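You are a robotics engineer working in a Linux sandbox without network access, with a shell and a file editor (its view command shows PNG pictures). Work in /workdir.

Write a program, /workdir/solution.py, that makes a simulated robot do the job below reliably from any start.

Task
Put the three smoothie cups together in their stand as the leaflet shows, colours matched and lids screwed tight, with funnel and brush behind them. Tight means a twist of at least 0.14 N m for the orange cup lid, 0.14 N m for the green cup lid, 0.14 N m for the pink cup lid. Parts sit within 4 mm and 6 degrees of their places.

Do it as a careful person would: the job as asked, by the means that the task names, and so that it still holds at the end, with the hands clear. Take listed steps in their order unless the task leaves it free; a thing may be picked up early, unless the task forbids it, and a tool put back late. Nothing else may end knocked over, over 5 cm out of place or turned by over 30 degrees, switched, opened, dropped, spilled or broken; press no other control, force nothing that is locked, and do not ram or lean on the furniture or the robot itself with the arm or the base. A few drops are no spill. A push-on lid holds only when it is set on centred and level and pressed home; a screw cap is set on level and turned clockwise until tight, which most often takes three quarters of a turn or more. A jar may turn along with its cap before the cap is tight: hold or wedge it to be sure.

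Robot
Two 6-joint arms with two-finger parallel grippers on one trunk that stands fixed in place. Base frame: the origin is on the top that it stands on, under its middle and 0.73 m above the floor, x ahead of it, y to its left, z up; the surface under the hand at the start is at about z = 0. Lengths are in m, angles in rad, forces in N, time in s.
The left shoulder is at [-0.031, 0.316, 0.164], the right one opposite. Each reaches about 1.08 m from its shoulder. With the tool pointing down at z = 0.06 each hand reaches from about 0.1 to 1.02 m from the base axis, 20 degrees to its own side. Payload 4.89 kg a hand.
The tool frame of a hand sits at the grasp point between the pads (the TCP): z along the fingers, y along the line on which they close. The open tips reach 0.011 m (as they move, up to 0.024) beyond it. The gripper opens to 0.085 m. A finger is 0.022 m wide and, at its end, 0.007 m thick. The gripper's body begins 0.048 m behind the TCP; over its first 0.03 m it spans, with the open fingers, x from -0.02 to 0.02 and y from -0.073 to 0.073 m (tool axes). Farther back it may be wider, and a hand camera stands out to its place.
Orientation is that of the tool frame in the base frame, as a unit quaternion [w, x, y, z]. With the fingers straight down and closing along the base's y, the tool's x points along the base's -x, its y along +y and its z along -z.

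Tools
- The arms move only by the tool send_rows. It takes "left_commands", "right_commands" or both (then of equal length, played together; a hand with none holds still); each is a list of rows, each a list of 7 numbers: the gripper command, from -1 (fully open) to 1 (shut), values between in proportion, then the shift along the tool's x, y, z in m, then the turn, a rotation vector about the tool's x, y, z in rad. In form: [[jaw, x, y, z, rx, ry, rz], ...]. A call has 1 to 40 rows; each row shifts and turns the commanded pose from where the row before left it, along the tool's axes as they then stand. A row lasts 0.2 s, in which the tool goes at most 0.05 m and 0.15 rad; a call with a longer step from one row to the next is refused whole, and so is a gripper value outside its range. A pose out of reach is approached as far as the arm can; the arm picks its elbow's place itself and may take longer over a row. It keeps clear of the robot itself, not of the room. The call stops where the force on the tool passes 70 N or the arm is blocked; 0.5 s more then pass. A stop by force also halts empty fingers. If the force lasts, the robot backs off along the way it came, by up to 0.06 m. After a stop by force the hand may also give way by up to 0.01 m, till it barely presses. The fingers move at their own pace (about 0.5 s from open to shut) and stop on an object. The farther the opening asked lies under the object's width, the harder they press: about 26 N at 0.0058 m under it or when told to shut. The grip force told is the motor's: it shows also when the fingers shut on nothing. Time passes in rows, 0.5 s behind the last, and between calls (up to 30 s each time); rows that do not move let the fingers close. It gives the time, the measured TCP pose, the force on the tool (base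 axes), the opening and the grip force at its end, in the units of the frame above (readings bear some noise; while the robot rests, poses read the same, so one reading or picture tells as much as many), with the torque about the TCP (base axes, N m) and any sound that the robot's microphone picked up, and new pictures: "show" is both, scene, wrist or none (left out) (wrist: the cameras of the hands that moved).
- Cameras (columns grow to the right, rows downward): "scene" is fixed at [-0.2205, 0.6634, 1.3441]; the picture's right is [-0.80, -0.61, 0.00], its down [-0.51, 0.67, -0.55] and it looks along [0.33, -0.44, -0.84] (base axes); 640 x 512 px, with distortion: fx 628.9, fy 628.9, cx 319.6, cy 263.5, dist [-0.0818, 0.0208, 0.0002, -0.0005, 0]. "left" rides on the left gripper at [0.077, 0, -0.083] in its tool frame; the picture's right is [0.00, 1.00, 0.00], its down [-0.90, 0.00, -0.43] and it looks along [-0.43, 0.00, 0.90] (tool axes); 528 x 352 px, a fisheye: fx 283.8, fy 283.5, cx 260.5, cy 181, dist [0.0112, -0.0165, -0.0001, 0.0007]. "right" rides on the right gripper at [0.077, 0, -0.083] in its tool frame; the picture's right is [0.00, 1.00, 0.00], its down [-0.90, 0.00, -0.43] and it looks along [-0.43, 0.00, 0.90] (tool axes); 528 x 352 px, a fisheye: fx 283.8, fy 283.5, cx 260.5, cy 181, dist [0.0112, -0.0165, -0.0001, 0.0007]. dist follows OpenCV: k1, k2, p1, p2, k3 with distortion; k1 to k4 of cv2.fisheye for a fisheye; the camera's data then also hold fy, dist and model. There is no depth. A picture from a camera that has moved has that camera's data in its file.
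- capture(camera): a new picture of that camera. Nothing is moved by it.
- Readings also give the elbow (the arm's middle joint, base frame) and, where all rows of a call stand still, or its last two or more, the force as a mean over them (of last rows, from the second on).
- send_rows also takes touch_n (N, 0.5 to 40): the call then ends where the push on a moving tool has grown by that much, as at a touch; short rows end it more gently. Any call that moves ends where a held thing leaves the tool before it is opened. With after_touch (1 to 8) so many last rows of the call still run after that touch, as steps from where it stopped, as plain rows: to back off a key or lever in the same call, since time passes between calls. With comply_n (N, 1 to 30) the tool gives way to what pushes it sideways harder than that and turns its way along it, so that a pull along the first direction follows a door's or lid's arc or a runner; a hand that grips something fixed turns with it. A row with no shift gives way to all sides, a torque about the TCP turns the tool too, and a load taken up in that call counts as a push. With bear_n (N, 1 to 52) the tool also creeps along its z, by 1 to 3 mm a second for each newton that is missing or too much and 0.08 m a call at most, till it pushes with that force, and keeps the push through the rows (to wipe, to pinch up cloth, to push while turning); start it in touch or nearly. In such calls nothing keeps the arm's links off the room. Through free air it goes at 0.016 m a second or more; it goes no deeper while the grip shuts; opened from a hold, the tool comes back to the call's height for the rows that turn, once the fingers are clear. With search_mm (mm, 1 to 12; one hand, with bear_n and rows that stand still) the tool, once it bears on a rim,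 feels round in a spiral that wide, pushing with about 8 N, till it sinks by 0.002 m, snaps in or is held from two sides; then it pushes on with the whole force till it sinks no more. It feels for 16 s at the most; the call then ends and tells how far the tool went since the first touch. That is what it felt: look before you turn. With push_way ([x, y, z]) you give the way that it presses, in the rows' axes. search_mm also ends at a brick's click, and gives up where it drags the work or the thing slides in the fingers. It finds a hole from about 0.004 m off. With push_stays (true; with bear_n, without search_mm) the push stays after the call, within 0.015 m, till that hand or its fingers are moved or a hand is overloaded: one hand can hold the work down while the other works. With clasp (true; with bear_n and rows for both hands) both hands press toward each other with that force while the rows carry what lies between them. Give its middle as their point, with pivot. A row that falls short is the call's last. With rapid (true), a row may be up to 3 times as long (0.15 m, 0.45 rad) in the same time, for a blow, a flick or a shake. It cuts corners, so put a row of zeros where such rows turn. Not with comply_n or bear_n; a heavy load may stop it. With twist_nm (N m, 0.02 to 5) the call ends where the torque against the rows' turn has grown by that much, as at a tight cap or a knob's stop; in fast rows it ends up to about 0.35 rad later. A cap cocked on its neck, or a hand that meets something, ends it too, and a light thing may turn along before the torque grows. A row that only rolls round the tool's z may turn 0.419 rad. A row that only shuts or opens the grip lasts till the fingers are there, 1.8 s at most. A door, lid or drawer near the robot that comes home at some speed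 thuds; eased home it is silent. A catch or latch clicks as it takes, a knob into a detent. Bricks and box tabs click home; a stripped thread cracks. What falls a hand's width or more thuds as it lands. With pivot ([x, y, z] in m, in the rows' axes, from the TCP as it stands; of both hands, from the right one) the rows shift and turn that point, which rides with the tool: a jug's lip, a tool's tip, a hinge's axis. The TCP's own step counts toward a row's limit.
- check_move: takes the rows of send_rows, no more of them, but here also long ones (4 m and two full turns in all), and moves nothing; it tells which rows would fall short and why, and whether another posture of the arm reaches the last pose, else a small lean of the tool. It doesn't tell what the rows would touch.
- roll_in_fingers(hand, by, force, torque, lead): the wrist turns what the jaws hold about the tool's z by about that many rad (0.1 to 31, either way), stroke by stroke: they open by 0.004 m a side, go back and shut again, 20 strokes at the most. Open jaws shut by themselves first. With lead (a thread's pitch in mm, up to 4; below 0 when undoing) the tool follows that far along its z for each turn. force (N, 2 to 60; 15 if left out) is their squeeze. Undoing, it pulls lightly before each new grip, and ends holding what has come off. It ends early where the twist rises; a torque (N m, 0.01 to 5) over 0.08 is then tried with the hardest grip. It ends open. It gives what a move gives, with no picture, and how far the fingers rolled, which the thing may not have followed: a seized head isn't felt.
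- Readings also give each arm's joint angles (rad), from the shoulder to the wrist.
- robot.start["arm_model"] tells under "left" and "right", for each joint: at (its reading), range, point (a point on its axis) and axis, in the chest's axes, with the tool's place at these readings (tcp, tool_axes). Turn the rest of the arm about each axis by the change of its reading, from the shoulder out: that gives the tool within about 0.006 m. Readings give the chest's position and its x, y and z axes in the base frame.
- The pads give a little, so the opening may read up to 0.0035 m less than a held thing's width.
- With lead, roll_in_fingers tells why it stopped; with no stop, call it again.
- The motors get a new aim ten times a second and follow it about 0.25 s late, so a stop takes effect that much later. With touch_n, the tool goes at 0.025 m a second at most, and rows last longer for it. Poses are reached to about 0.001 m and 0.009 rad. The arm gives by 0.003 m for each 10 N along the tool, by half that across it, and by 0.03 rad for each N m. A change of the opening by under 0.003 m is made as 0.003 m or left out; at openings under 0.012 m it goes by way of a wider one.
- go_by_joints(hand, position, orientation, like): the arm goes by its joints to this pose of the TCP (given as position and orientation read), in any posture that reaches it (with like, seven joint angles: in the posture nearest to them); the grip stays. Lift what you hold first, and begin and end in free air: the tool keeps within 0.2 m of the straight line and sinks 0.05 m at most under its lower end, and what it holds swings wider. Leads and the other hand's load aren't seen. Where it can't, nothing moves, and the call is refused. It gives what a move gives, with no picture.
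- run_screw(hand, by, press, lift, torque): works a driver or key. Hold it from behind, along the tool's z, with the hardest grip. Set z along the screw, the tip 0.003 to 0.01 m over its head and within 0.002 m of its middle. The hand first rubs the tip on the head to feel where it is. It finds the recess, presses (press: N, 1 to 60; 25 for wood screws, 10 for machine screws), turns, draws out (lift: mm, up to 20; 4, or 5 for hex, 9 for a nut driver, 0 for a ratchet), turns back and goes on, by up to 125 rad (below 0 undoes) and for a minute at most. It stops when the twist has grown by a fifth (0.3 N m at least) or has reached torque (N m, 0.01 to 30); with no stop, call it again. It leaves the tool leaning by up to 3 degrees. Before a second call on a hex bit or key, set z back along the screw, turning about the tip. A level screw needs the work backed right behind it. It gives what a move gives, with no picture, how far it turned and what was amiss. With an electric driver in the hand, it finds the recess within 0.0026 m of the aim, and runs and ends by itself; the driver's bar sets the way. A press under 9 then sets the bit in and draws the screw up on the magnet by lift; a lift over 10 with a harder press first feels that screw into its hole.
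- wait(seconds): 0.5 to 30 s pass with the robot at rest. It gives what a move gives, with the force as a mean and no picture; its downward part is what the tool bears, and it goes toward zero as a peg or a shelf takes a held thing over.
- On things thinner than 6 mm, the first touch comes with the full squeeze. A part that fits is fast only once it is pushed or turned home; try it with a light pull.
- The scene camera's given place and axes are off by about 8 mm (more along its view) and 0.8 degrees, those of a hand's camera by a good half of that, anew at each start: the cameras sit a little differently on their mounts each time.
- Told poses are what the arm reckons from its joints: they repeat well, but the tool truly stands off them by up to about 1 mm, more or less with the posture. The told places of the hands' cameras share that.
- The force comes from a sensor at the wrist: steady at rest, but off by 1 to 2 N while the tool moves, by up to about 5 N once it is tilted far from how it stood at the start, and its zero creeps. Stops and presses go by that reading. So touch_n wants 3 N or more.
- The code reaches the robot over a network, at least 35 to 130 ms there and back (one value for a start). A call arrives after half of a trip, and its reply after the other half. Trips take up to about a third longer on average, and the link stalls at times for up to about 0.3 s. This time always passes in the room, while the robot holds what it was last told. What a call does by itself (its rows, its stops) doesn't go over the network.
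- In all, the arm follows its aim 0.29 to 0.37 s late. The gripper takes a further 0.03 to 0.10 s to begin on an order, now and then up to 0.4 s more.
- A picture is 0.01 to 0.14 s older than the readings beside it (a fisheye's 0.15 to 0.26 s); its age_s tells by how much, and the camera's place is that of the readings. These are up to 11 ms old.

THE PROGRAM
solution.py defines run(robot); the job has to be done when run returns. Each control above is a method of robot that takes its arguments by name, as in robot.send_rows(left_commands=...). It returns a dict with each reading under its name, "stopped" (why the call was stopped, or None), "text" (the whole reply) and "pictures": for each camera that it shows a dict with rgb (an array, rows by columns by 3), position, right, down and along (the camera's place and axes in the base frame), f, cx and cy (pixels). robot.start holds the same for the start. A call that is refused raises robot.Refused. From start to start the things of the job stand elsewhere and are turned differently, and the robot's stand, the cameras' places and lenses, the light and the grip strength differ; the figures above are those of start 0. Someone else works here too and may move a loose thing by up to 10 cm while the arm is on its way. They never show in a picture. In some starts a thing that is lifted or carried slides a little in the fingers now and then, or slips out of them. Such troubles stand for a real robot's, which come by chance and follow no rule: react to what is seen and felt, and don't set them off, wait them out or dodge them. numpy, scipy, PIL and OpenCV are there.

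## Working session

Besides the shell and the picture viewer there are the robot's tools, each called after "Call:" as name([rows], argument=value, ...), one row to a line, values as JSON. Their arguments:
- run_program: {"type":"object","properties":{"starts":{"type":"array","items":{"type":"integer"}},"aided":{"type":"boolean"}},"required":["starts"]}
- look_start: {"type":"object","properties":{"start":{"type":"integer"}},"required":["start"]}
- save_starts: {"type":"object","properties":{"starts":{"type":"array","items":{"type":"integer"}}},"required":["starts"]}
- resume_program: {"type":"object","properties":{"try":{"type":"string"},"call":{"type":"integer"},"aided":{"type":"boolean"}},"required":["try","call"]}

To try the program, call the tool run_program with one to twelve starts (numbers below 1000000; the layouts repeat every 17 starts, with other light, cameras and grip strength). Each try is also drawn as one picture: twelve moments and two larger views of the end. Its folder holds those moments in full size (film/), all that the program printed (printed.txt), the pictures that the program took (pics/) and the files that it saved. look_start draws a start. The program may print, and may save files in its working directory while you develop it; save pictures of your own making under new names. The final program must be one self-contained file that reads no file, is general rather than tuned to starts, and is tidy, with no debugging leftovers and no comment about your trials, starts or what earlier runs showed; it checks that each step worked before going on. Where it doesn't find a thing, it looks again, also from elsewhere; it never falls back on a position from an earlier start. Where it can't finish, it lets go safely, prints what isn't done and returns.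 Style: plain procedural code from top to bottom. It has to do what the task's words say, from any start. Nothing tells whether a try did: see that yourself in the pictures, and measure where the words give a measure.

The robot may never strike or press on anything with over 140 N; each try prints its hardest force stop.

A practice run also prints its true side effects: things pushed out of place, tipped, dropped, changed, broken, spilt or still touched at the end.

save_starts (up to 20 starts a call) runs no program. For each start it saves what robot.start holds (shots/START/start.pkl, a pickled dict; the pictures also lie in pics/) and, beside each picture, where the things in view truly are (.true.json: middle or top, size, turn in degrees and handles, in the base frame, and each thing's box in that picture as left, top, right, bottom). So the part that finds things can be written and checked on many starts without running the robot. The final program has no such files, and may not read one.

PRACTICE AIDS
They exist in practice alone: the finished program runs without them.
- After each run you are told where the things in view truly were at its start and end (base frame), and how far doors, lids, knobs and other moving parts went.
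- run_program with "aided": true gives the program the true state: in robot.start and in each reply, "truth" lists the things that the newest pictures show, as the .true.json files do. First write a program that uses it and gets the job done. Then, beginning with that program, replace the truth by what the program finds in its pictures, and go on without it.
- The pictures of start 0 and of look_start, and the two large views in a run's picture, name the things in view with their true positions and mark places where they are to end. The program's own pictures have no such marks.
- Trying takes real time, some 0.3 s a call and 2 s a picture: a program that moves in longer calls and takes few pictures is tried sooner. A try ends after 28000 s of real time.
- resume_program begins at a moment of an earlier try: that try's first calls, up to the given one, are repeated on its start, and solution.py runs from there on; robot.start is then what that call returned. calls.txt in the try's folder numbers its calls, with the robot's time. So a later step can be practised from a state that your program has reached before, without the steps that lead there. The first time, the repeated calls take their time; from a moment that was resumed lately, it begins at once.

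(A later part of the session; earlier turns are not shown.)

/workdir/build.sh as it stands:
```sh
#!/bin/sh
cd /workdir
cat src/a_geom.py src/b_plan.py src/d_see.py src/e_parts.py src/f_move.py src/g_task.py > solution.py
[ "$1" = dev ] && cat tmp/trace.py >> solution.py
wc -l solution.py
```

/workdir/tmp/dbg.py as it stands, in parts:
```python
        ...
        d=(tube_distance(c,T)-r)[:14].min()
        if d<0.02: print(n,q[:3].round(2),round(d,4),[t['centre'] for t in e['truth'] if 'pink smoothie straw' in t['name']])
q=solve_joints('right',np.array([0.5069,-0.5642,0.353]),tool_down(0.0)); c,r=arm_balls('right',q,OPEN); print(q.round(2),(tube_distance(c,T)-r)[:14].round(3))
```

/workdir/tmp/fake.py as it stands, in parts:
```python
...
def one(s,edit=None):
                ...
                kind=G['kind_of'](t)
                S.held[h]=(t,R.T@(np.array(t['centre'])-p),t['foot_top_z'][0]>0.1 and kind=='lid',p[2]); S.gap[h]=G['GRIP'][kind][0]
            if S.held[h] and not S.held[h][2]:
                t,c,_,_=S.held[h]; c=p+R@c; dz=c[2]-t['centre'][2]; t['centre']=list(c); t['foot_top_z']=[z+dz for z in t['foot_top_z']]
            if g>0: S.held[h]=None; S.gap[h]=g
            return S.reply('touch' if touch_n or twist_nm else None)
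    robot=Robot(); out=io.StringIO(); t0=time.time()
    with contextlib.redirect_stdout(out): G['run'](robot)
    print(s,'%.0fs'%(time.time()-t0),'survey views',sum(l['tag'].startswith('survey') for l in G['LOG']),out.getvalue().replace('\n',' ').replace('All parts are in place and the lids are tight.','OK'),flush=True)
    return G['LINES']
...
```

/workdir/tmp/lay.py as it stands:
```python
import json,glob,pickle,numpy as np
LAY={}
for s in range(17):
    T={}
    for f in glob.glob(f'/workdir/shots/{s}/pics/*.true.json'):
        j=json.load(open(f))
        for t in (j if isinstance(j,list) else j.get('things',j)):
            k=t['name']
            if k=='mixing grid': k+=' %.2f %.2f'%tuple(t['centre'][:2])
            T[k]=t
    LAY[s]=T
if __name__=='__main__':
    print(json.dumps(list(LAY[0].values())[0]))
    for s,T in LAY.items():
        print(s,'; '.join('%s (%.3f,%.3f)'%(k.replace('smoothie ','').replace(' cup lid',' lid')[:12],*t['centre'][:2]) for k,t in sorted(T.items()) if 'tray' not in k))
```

```bash
cd /workdir && cut -c1-230 runs/026_start53/trace.txt | grep -v "fit \|refit" | head -100
```

```text
#1 t255 l x2  at [0.2372, 0.1674, 0.3768] err [0.0, 0.0, 0.0] F [-0.3, 0.4, -0.3] gap 0.0853  
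VIEW 0
find_again orange cup [0.2372 0.1674 0.3768] view0
  look_for (orange cup) [0.2372 0.1674 0.3768] (view0) 0.130
    find_part (view0) orange cup [0.2372 0.1674 0.3768] 0.130 -> (0.064,[0.3561 0.1898 0.0050])  0.4s
    find_lying_cup (view0) orange cup [0.2372 0.1674 0.3768] 0.130 -> (0.825,[0.3509 0.1700 0.0364],[0.7173 0.6968 0.0000])  0.5s
  look_for  -> True  0.9s
find_again  -> True  0.9s
seat_part orange cup
  shift_part orange cup ([0.3896 0.2945 0.0050],[0.4130 0.1963 0.0050],[0.4046 0.4157 0.0050],[0.2499 0.2158 0.0050])
    plan_transfer orange cup [0.3896 0.2945 0.0050] 0 () -> ((left,1.000,0.785,0.785),M)  0.2s
    take orange cup left 1.000 0.785
      travel left [-0.1090 0.0764 2.0489 1.6494 1.2424 0.5858]
        #3 t260 l x18  at [0.4304, 0.2469, 0.1326] err [-0.1, -0.3, 0.6] F [-0.4, 0.9, 1.6] gap 0.0853  
      travel  -> True  0.0s
      #4 t262 l x2  at [0.4304, 0.2469, 0.1326] err [-0.1, -0.3, 0.6] F [-0.4, 0.8, 1.4] gap 0.0853  
      VIEW 1
      find_part (view1) orange cup [0.3509 0.1700 0.0364] 0.012 -> (0.028,[0.3637 0.1708 0.0000])  0.1s
      find_lying_cup (view1) orange cup [0.3509 0.1700 0.0364] 0.012 -> (0.663,[0.3506 0.1690 0.0306],[0.7098 0.7044 0.0000])  1.3s
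      find_part (view1) second grid [0.3044 0.2955 0.0050] 0.012 -> (0.675,[0.3042 0.2958 0.0050])  0.1s
      #6 t264 l x1  at [0.4294, 0.2471, 0.126] err [0.1, 0.1, -0.3] F [-0.5, 1.2, 1.1] gap 0.0853  
      #7 t269 l x19 touch_n at [0.4295, 0.2475, 0.0356] err [0.2, 0.5, -0.7] F [-0.6, 1.3, 1.4] gap 0.0853  
      #8 t271 l x2  at [0.4296, 0.2477, 0.0358] err [0.3, 0.7, -0.5] F [-0.6, 1.0, 1.0] gap 0.0653  
      VIEW 2
      fit_held (view2) cup ([0.0909 -0.0000 0.0648],[-0.8402 -0.0025 -0.5423]) (0.004,0.004,0,0,0,0) 0 ((0.225,-0.234,0.005,0.000,0.000,1.000,0.045),(0.225,-0.234,0.005,0.000,0.000,1.000,0.003),(0.220,-0.373,0.005,0.000,0.000,1.00
      #10 t272 l x2  at [0.4294, 0.2477, 0.0656] err [-0.2, 0.0, -0.2] F [-0.5, 0.9, -0.4] gap 0.0653  
    take  -> True  1.7s
    set_down orange cup left [0.3896 0.2945 0.0050] 0.785
      travel left [0.5608 0.0794 2.6101 3.0218 2.5306 1.1721]
        #11 t274 l x21  at [0.4263, 0.2503, 0.1873] err [40.4, -40.6, 50.8] F [-0.5, 0.9, 1.0] gap 0.0000 stopped in row 5 (left hand): the held thing left the tool; the commanded pose is now the  
      travel  -> False  0.1s
      #12 t276 l x2  at [0.4262, 0.2503, 0.1872] err [-0.1, 0.0, -0.1] F [-0.4, 1.0, 1.1] gap 0.0785  
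      #13 t277 l x3  at [0.4265, 0.2504, 0.2401] err [0.2, 0.1, -0.2] F [-0.7, 1.0, 0.3] gap 0.0785  
    set_down  -> None  0.1s
    #14 t278 l x2  at [0.4265, 0.2504, 0.2399] err [0.2, 0.1, -0.4] F [-0.5, 1.0, 0.3] gap 0.0785  
    VIEW 3
    find_again orange cup [0.3896 0.2945 0.0050] view3
      look_for (orange cup) [0.3896 0.2945 0.0050] (view3) 0.130
        find_part (view3) orange cup [0.3896 0.2945 0.0050] 0.130 -> (0.110,[0.4414 0.2519 0.0050])  0.3s
        find_lying_cup (view3) orange cup [0.3896 0.2945 0.0050] 0.130 -> (0.699,[0.3865 0.2114 0.0355],[0.7901 0.6130 -0.0000])  1.1s
      look_for  -> True  1.4s
    find_again  -> True  1.4s
    plan_transfer orange cup [0.4130 0.1963 0.0050] 0 () -> ((left,0.750,0.524,0.262),M)  0.2s
    take orange cup left 0.750 0.524
      travel left [-0.2264 0.2873 1.8499 1.3904 1.1686 0.2148]
        #16 t282 l x4  at [0.4749, 0.2812, 0.1297] err [-0.0, 0.4, -0.3] F [-0.9, 1.2, 1.3] gap 0.0785  
      travel  -> True  0.0s
      #17 t283 l x2  at [0.4748, 0.2812, 0.1298] err [-0.1, 0.4, -0.2] F [-1.0, 1.0, 1.6] gap 0.0853  
      VIEW 4
      find_part (view4) orange cup [0.3865 0.2114 0.0355] 0.012 -> (0.021,[0.3734 0.1981 0.0050])  0.1s
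      find_lying_cup (view4) orange cup [0.3865 0.2114 0.0355] 0.012 -> (0.670,[0.3860 0.2106 0.0326],[0.7868 0.6172 0.0000])  1.2s
      find_part (view4) second grid [0.3042 0.2958 0.0050] 0.012 -> (0.623,[0.3045 0.2961 0.0050])  0.1s
      #19 t285 l x1  at [0.4738, 0.2798, 0.1278] err [-0.2, -0.7, 0.7] F [-0.7, 1.5, 1.7] gap 0.0853  
      #20 t290 l x19 touch_n at [0.473, 0.2801, 0.0379] err [-1.0, -0.4, 0.8] F [-0.7, 1.2, 1.7] gap 0.0853  
      #21 t292 l x2  at [0.4721, 0.2805, 0.0381] err [-1.9, 0.0, 1.0] F [-0.7, 1.2, 1.5] gap 0.0645  
      VIEW 5
      fit_held (view5) cup ([0.0713 -0.0006 0.0852],[-0.6803 -0.0044 -0.7329]) (0.004,0.004,0,0,0,0) 0 ((0.225,-0.234,0.005,0.000,0.000,1.000,0.045),(0.225,-0.234,0.005,0.000,0.000,1.000,0.003),(0.220,-0.373,0.005,0.000,0.000,1.00
      #23 t293 l x2  at [0.4722, 0.2801, 0.0683] err [0.1, -0.4, 0.2] F [-1.0, 1.1, 0.0] gap 0.0645  
    take  -> True  1.6s
    set_down orange cup left [0.4130 0.1963 0.0050] 0.262
      travel left [0.5339 0.0076 2.5651 3.1488 2.0783 0.6423]
        #24 t299 l x22  at [0.4068, 0.196, 0.136] err [-0.6, 0.6, 0.1] F [-0.6, -0.4, -1.6] gap 0.0645  
      travel  -> True  0.1s
      #25 t300 l x2  at [0.4069, 0.196, 0.1362] err [-0.5, 0.6, 0.3] F [-0.7, -0.1, -1.4] gap 0.0645  
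      VIEW 6
        fit_held (view6) cup ([0.0713 -0.0006 0.0852],[-0.6803 -0.0044 -0.7329]) (0.001,0.001,0,0,0.010,0) 0.106 -> (0.268,([0.0722 0.0001 0.0843],[-0.6863 -0.0044 -0.7273]))  0.0s
        fit_held (view6) cup ([0.0722 0.0001 0.0843],[-0.6863 -0.0044 -0.7273]) (0.003,0.000,0.015,0,0.160,0) 0.106 -> (0.608,([0.0651 0.0002 0.0895],[-0.6128 -0.0043 -0.7902]))  0.2s
      carried_hold (view6) cup ([0.0713 -0.0006 0.0852],[-0.6803 -0.0044 -0.7329]) -> ([0.0651 0.0002 0.0895],[-0.6128 -0.0043 -0.7902])  0.3s
      lower left [0.4130 0.1963 0.0050] 0 0.262
        #27 t301 l x1  at [0.41, 0.1947, 0.1228] err [0.2, -0.4, -0.8] F [-0.9, -0.2, -1.6] gap 0.0645  
        #28 t302 l x3 touch_n at [0.4105, 0.1947, 0.115] err [0.7, -0.4, 5.4] F [-0.8, -0.3, -0.5] gap 0.0645 stopped in row 3 (left hand): the force on the tool changed by as much as was asked; the c 
      lower  -> True  0.0s
      #29 t304 l x2  at [0.4105, 0.1947, 0.115] err [0.0, 0.0, 0.0] F [-0.8, -0.1, -0.9] gap 0.0785  
      #30 t305 l x3  at [0.4103, 0.195, 0.168] err [-0.2, 0.3, 0.0] F [-0.8, -0.3, -1.7] gap 0.0785  
    set_down  -> None  0.4s
    #31 t306 l x2  at [0.4104, 0.1949, 0.1677] err [-0.1, 0.2, -0.3] F [-0.7, -0.3, -1.8] gap 0.0785  
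    VIEW 7
    find_again orange cup [0.4130 0.1963 0.0050] view7
      look_for (orange cup) [0.4130 0.1963 0.0050] (view7) 0.130
        find_part (view7) orange cup [0.4130 0.1963 0.0050] 0.130 -> (0.351,[0.4053 0.1939 0.0050])  0.1s
      look_for  -> True  0.1s
    find_again  -> True  0.1s
  shift_part  -> True  6.1s
  plan_transfer orange cup [0.2351 0.0892 0.0150] 0.026 () -> ((left,0,6.021,5.498),M)  0.5s
  take orange cup left 0 6.021
    travel left [0.2486 -0.1421 2.1760 2.0340 1.5708 -0.0132]
      #33 t310 l x8  at [0.4053, 0.1944, 0.1687] err [-0.0, 0.5, 1.0] F [0.1, 0.0, -0.2] gap 0.0785  
    travel  -> True  0.0s
    #34 t311 l x2  at [0.4053, 0.1944, 0.1686] err [-0.0, 0.5, 0.9] F [0.0, 0.1, -0.2] gap 0.0853  
    VIEW 8
    find_part (view8) orange cup [0.4053 0.1939 0.0050] 0.012 -> (0.387,[0.4055 0.1939 0.0050])  0.1s
    #36 t312 l x1  at [0.4053, 0.1934, 0.1676] err [-0.2, -0.5, -0.1] F [-0.2, 0.2, -0.2] gap 0.0853  
    #37 t315 l x11 touch_n at [0.4056, 0.1934, 0.1145] err [0.1, -0.5, -0.2] F [-0.4, 0.0, 0.3] gap 0.0853  
    #38 t317 l x2  at [0.4055, 0.1935, 0.115] err [-0.0, -0.4, 0.3] F [-0.1, 0.2, 0.3] gap 0.0653  
    VIEW 9
    fit_held (view9) cup ([-0.0003 0.0008 0.1100],[0.0032 -0.0039 -1.0000]) (0.004,0.004,0,0,0,0) 0 ((0.225,-0.234,0.005,0.000,0.000,1.000,0.045),(0.225,-0.234,0.005,0.000,0.000,1.000,0.003),(0.220,-0.373,0.005,0.000,0.000,1.000,0
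    #40 t318 l x2  at [0.4056, 0.1932, 0.1447] err [0.1, -0.3, -0.3] F [-0.5, 0.1, -1.1] gap 0.0653  
  take  -> True  0.3s
  put_in_seat orange cup left 5.498
    view_seat orange cup left 5.498
```

```bash
cd /workdir && export OMP_NUM_THREADS=1 && cat > tmp/t_mv.py <<'E'
import sys,glob,re; sys.path.insert(0,'/workdir/tmp')
import numpy as np
for f in sorted(glob.glob('runs/0[12]*/trace.txt')):
    L=open(f).read().split('\n'); out=[]
    for i,l in enumerate(L):
        m=re.match(r'\s*find_again (\w+ ?\w*) \[(.*?)\]',l)
        if m:
            ind=len(l)-len(l.lstrip()); last=None
            for k in L[i+1:]:
                if len(k)-len(k.lstrip())<=ind: break
                mm=re.search(r'find_part .*-> \(([\d.]+),\[(.*?)\]',k)
                if mm: last=mm[2]
            prev=[k for k in L[max(0,i-4):i]]
            if last and any('0.012 ->' in k for k in prev):
                a=np.array(m[2].split(),float); b=np.array(last.split(),float); out.append('%s (%.2f %.2f) by %s'%(m[1],a[0],a[1],((b-a)*1000).round()[:2]))
    if out: print(f.split('/')[1],'; '.join(out))
E
python tmp/t_mv.py
```

```text
018_start0 second grid (0.31 0.53) by [-65. -37.]
019_start21 green lid (0.32 -0.01) by [ 65. -14.]
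019_start22 first grid (0.25 0.40) by [ 7. 61.]
019_start23 funnel (0.25 0.42) by [ 54. -23.]
020_start31 brush (0.24 -0.25) by [0. 0.]; brush (0.24 -0.25) by [-0.  1.]; brush (0.24 -0.25) by [ 1. -1.]
020_start33 second grid (0.28 0.51) by [ 66. -45.]
020_start53 brush (0.22 -0.44) by [0. 1.]; pink cup (0.40 0.42) by [-41. -47.]
022_start53 funnel (0.25 0.22) by [55.  9.]
025_start109 first grid (0.31 0.49) by [ 17. -77.]
025_start110 orange cup (0.40 0.42) by [-18. -85.]
025_start111 pink cup (0.35 0.56) by [-32.  -0.]
025_start114 green cup (0.41 0.43) by [-30.  -9.]
025_start115 second grid (0.31 0.55) by [ 32. -81.]
025_start26 second grid (0.25 0.45) by [-13.  50.]
```

```bash
cd /workdir && export OMP_NUM_THREADS=1 && cat > tmp/fuzz.py <<'E'
import sys; sys.path.insert(0,'/workdir/tmp')
import fake, numpy as np
RAD={'cup':.034,'grid':.029,'lid':.037,'funnel':.029,'straw':.016,'brush':.016}
def kind(t): return ([c for c in ('tray','stand','leaflet','hopper','grid','lid','funnel','brush','straw','cup') if c in t['name']])[0]
def mover(seed):
    def edit(T):
        rng=np.random.default_rng(seed); S=[t for t in T if kind(t)=='stand'][0]
        for _ in range(200):
            C=[t for t in T if kind(t) in ('cup','grid','lid','funnel')]; t=C[rng.integers(len(C))]
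            a=rng.uniform(0,6.28); p=np.array(t['centre'][:2])+rng.uniform(.03,.1)*np.array([np.cos(a),np.sin(a)])
            ok=all(np.linalg.norm(p-o['centre'][:2])>RAD[kind(o)]+RAD[kind(t)]+0.008 for o in T if o is not t and kind(o) in RAD)
            y=np.radians(S['yaw']); d=p-S['centre'][:2]; u,v=d@[np.cos(y),np.sin(y)],d@[-np.sin(y),np.cos(y)]
            ok&=(abs(u)>.135+.045 or abs(v)>.076+.045) and 0.08<p[0]<0.45 and min(np.linalg.norm(p-[.06,s*.42]) for s in(1,-1))>0.11
            if ok: print('seed',seed,t['name'],np.round(t['centre'][:2],3),'->',p.round(3),end=' | layout '); t['centre']=[*p,t['centre'][2]]; return
    return edit
for seed in range(int(sys.argv[1]),int(sys.argv[2])):
    open(f'/workdir/tmp/fz{seed}.txt','w').write('\n'.join(fake.one(seed%17,mover(seed))))
E
(timeout 560 python tmp/fuzz.py 0 26 > tmp/o1.txt 2>&1 &  timeout 560 python tmp/fuzz.py 26 52 > tmp/o2.txt 2>&1; wait); cat tmp/o1.txt tmp/o2.txt | sed 's/survey views//; s/calls.*views [0-9]*//; s/smoothie //' | cut -c1-260
```

```text
seed 0 green cup lid [ 0.33  -0.142] -> [ 0.326 -0.109] | layout 0 14s  12 OK t 553   
seed 1 pink cup [0.355 0.515] -> [0.393 0.503] | layout 1 13s  12 OK t 553   
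seed 2 green cup lid [ 0.33  -0.237] -> [ 0.343 -0.206] | layout 2 14s  12 OK t 546  view_seat@put_in_seat green straw 
seed 3 pink cup lid [ 0.371 -0.324] -> [ 0.421 -0.333] | layout 3 14s  12 OK t 551  view_seat@put_in_seat green straw 
seed 4 pink cup lid [ 0.373 -0.117] -> [ 0.436 -0.082] | layout 4 16s  16 OK t 597   
seed 5 green cup lid [ 0.297 -0.146] -> [ 0.289 -0.113] | layout 5 14s  12 OK t 561   
seed 6 pink cup [0.415 0.615] -> [0.384 0.662] | layout 6 15s  26 OK t 621  travel@survey 
seed 7 pink cup lid [ 0.377 -0.166] -> [ 0.444 -0.217] | layout 7 13s  17 OK t 582   
seed 8 orange cup lid [ 0.318 -0.354] -> [ 0.37  -0.358] | layout 8 14s  12 OK t 557   
seed 9 pink cup [0.355 0.565] -> [0.339 0.635] | layout 9 13s  16 OK t 583   
seed 10 pink cup lid [ 0.364 -0.243] -> [ 0.403 -0.19 ] | layout 10 14s  12 OK t 553  view_seat@put_in_seat brush 
seed 11 mixing grid [0.305 0.625] -> [0.233 0.625] | layout 11 14s  17 OK t 583   
seed 12 filling funnel [0.252 0.427] -> [0.293 0.413] | layout 12 14s  17 OK t 591   
seed 13 green cup lid [ 0.331 -0.146] -> [ 0.328 -0.111] | layout 13 13s  12 OK t 552   
seed 14 mixing grid [0.305 0.625] -> [0.254 0.686] | layout 14 16s  17 OK t 634   
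seed 15 pink cup lid [ 0.38  -0.139] -> [ 0.402 -0.189] | layout 15 15s  17 OK t 607   
seed 16 mixing grid [0.259 0.403] -> [0.226 0.418] | layout 16 13s  12 OK t 561   
seed 17 green cup lid [ 0.33  -0.142] -> [ 0.3   -0.109] | layout 0 13s  12 OK t 553   
seed 18 mixing grid [0.272 0.406] -> [0.234 0.412] | layout 1 13s  12 OK t 554   
seed 19 mixing grid [0.305 0.425] -> [0.251 0.448] | layout 2 13s  12 OK t 546  view_seat@put_in_seat green straw 
seed 20 green cup lid [ 0.308 -0.227] -> [ 0.271 -0.218] | layout 3 14s  12 OK t 552  view_seat@put_in_seat green straw 
seed 21 mixing grid [0.222 0.526] -> [0.159 0.477] | layout 4 17s  16 OK t 619   
seed 22 pink cup lid [ 0.343 -0.253] -> [ 0.408 -0.231] | layout 5 14s  12 OK t 562   
seed 23 filling funnel [0.254 0.42 ] -> [0.234 0.448] | layout 6 14s  15 OK t 566  travel@survey 
seed 24 mixing grid [0.148 0.505] -> [0.09  0.544] | layout 7 13s  17 OK t 584   
seed 25 mixing grid [0.303 0.529] -> [0.283 0.551] | layout 8 14s  12 OK t 558   
seed 26 mixing grid [0.255 0.445] -> [0.215 0.431] | layout 9 12s  15 OK t 583   
seed 27 filling funnel [0.254 0.318] -> [0.212 0.403] | layout 10 13s  12 OK t 556  view_seat@put_in_seat brush 
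seed 28 green cup lid [ 0.326 -0.022] -> [ 0.359 -0.015] | layout 11 14s  17 OK t 582   
seed 29 pink cup lid [ 0.377 -0.156] -> [ 0.311 -0.159] | layout 12 13s  17 OK t 588   
seed 30 mixing grid [0.31  0.545] -> [0.277 0.561] | layout 13 13s  12 OK t 553   
seed 31 pink cup lid [ 0.387 -0.139] -> [ 0.311 -0.126] | layout 14 15s  17 OK t 631   
seed 32 green cup lid [ 0.335 -0.032] -> [ 0.284 -0.057] | layout 15 15s  17 OK t 608   
seed 33 pink cup [0.364 0.538] -> [0.362 0.609] | layout 16 14s  13 OK t 580   
seed 34 pink cup lid [ 0.369 -0.251] -> [ 0.408 -0.169] | layout 0 14s  12 OK t 556   
seed 35 mixing grid [0.255 0.525] -> [0.163 0.55 ] | layout 1 14s  15 OK t 566   
seed 36 mixing grid [0.305 0.425] -> [0.241 0.469] | layout 2 14s  12 OK t 547  view_seat@put_in_seat green straw 
seed 37 mixing grid [0.317 0.401] -> [0.299 0.371] | layout 3 15s  12 OK t 550  view_seat@put_in_seat green straw 
seed 38 mixing grid [0.3   0.652] -> [0.333 0.596] | layout 4 15s  16 OK t 577   
seed 39 mixing grid [0.255 0.395] -> [0.231 0.461] | layout 5 15s  12 OK t 572   
seed 40 mixing grid [0.315 0.628] -> [0.347 0.637] | layout 6 14s  15 OK t 566  travel@survey 
seed 41 filling funnel [0.25  0.415] -> [0.254 0.376] | layout 7 13s  17 OK t 583   
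seed 42 orange cup lid [ 0.318 -0.354] -> [ 0.306 -0.389] | layout 8 14s  12 OK t 558   
seed 43 mixing grid [0.262 0.548] -> [0.3   0.517] | layout 9 13s  15 OK t 573   
seed 44 pink cup lid [ 0.364 -0.243] -> [ 0.392 -0.197] | layout 10 13s  12 OK t 553  view_seat@put_in_seat brush 
seed 45 pink cup lid [ 0.385 -0.134] -> [ 0.303 -0.149] | layout 11 13s  17 OK t 582   
seed 46 green cup lid [ 0.339 -0.038] -> [ 0.281 -0.099] | layout 12 13s  17 OK t 588   
seed 47 mixing grid [0.148 0.266] -> [0.176 0.352] | layout 13 13s  12 OK t 554   
seed 48 mixing grid [0.305 0.625] -> [0.251 0.588] | layout 14 16s  17 OK t 637   
seed 49 mixing grid [0.305 0.495] -> [0.321 0.397] | layout 15 15s  17 OK t 606   
seed 50 orange cup lid [ 0.279 -0.333] -> [ 0.313 -0.392] | layout 16 13s  12 OK t 560   
seed 51 green cup [0.411 0.316] -> [0.354 0.346] | layout 0 14s  12 OK t 554   
```

```bash
cd /workdir && ./build.sh dev
```

```text
1633 solution.py
```

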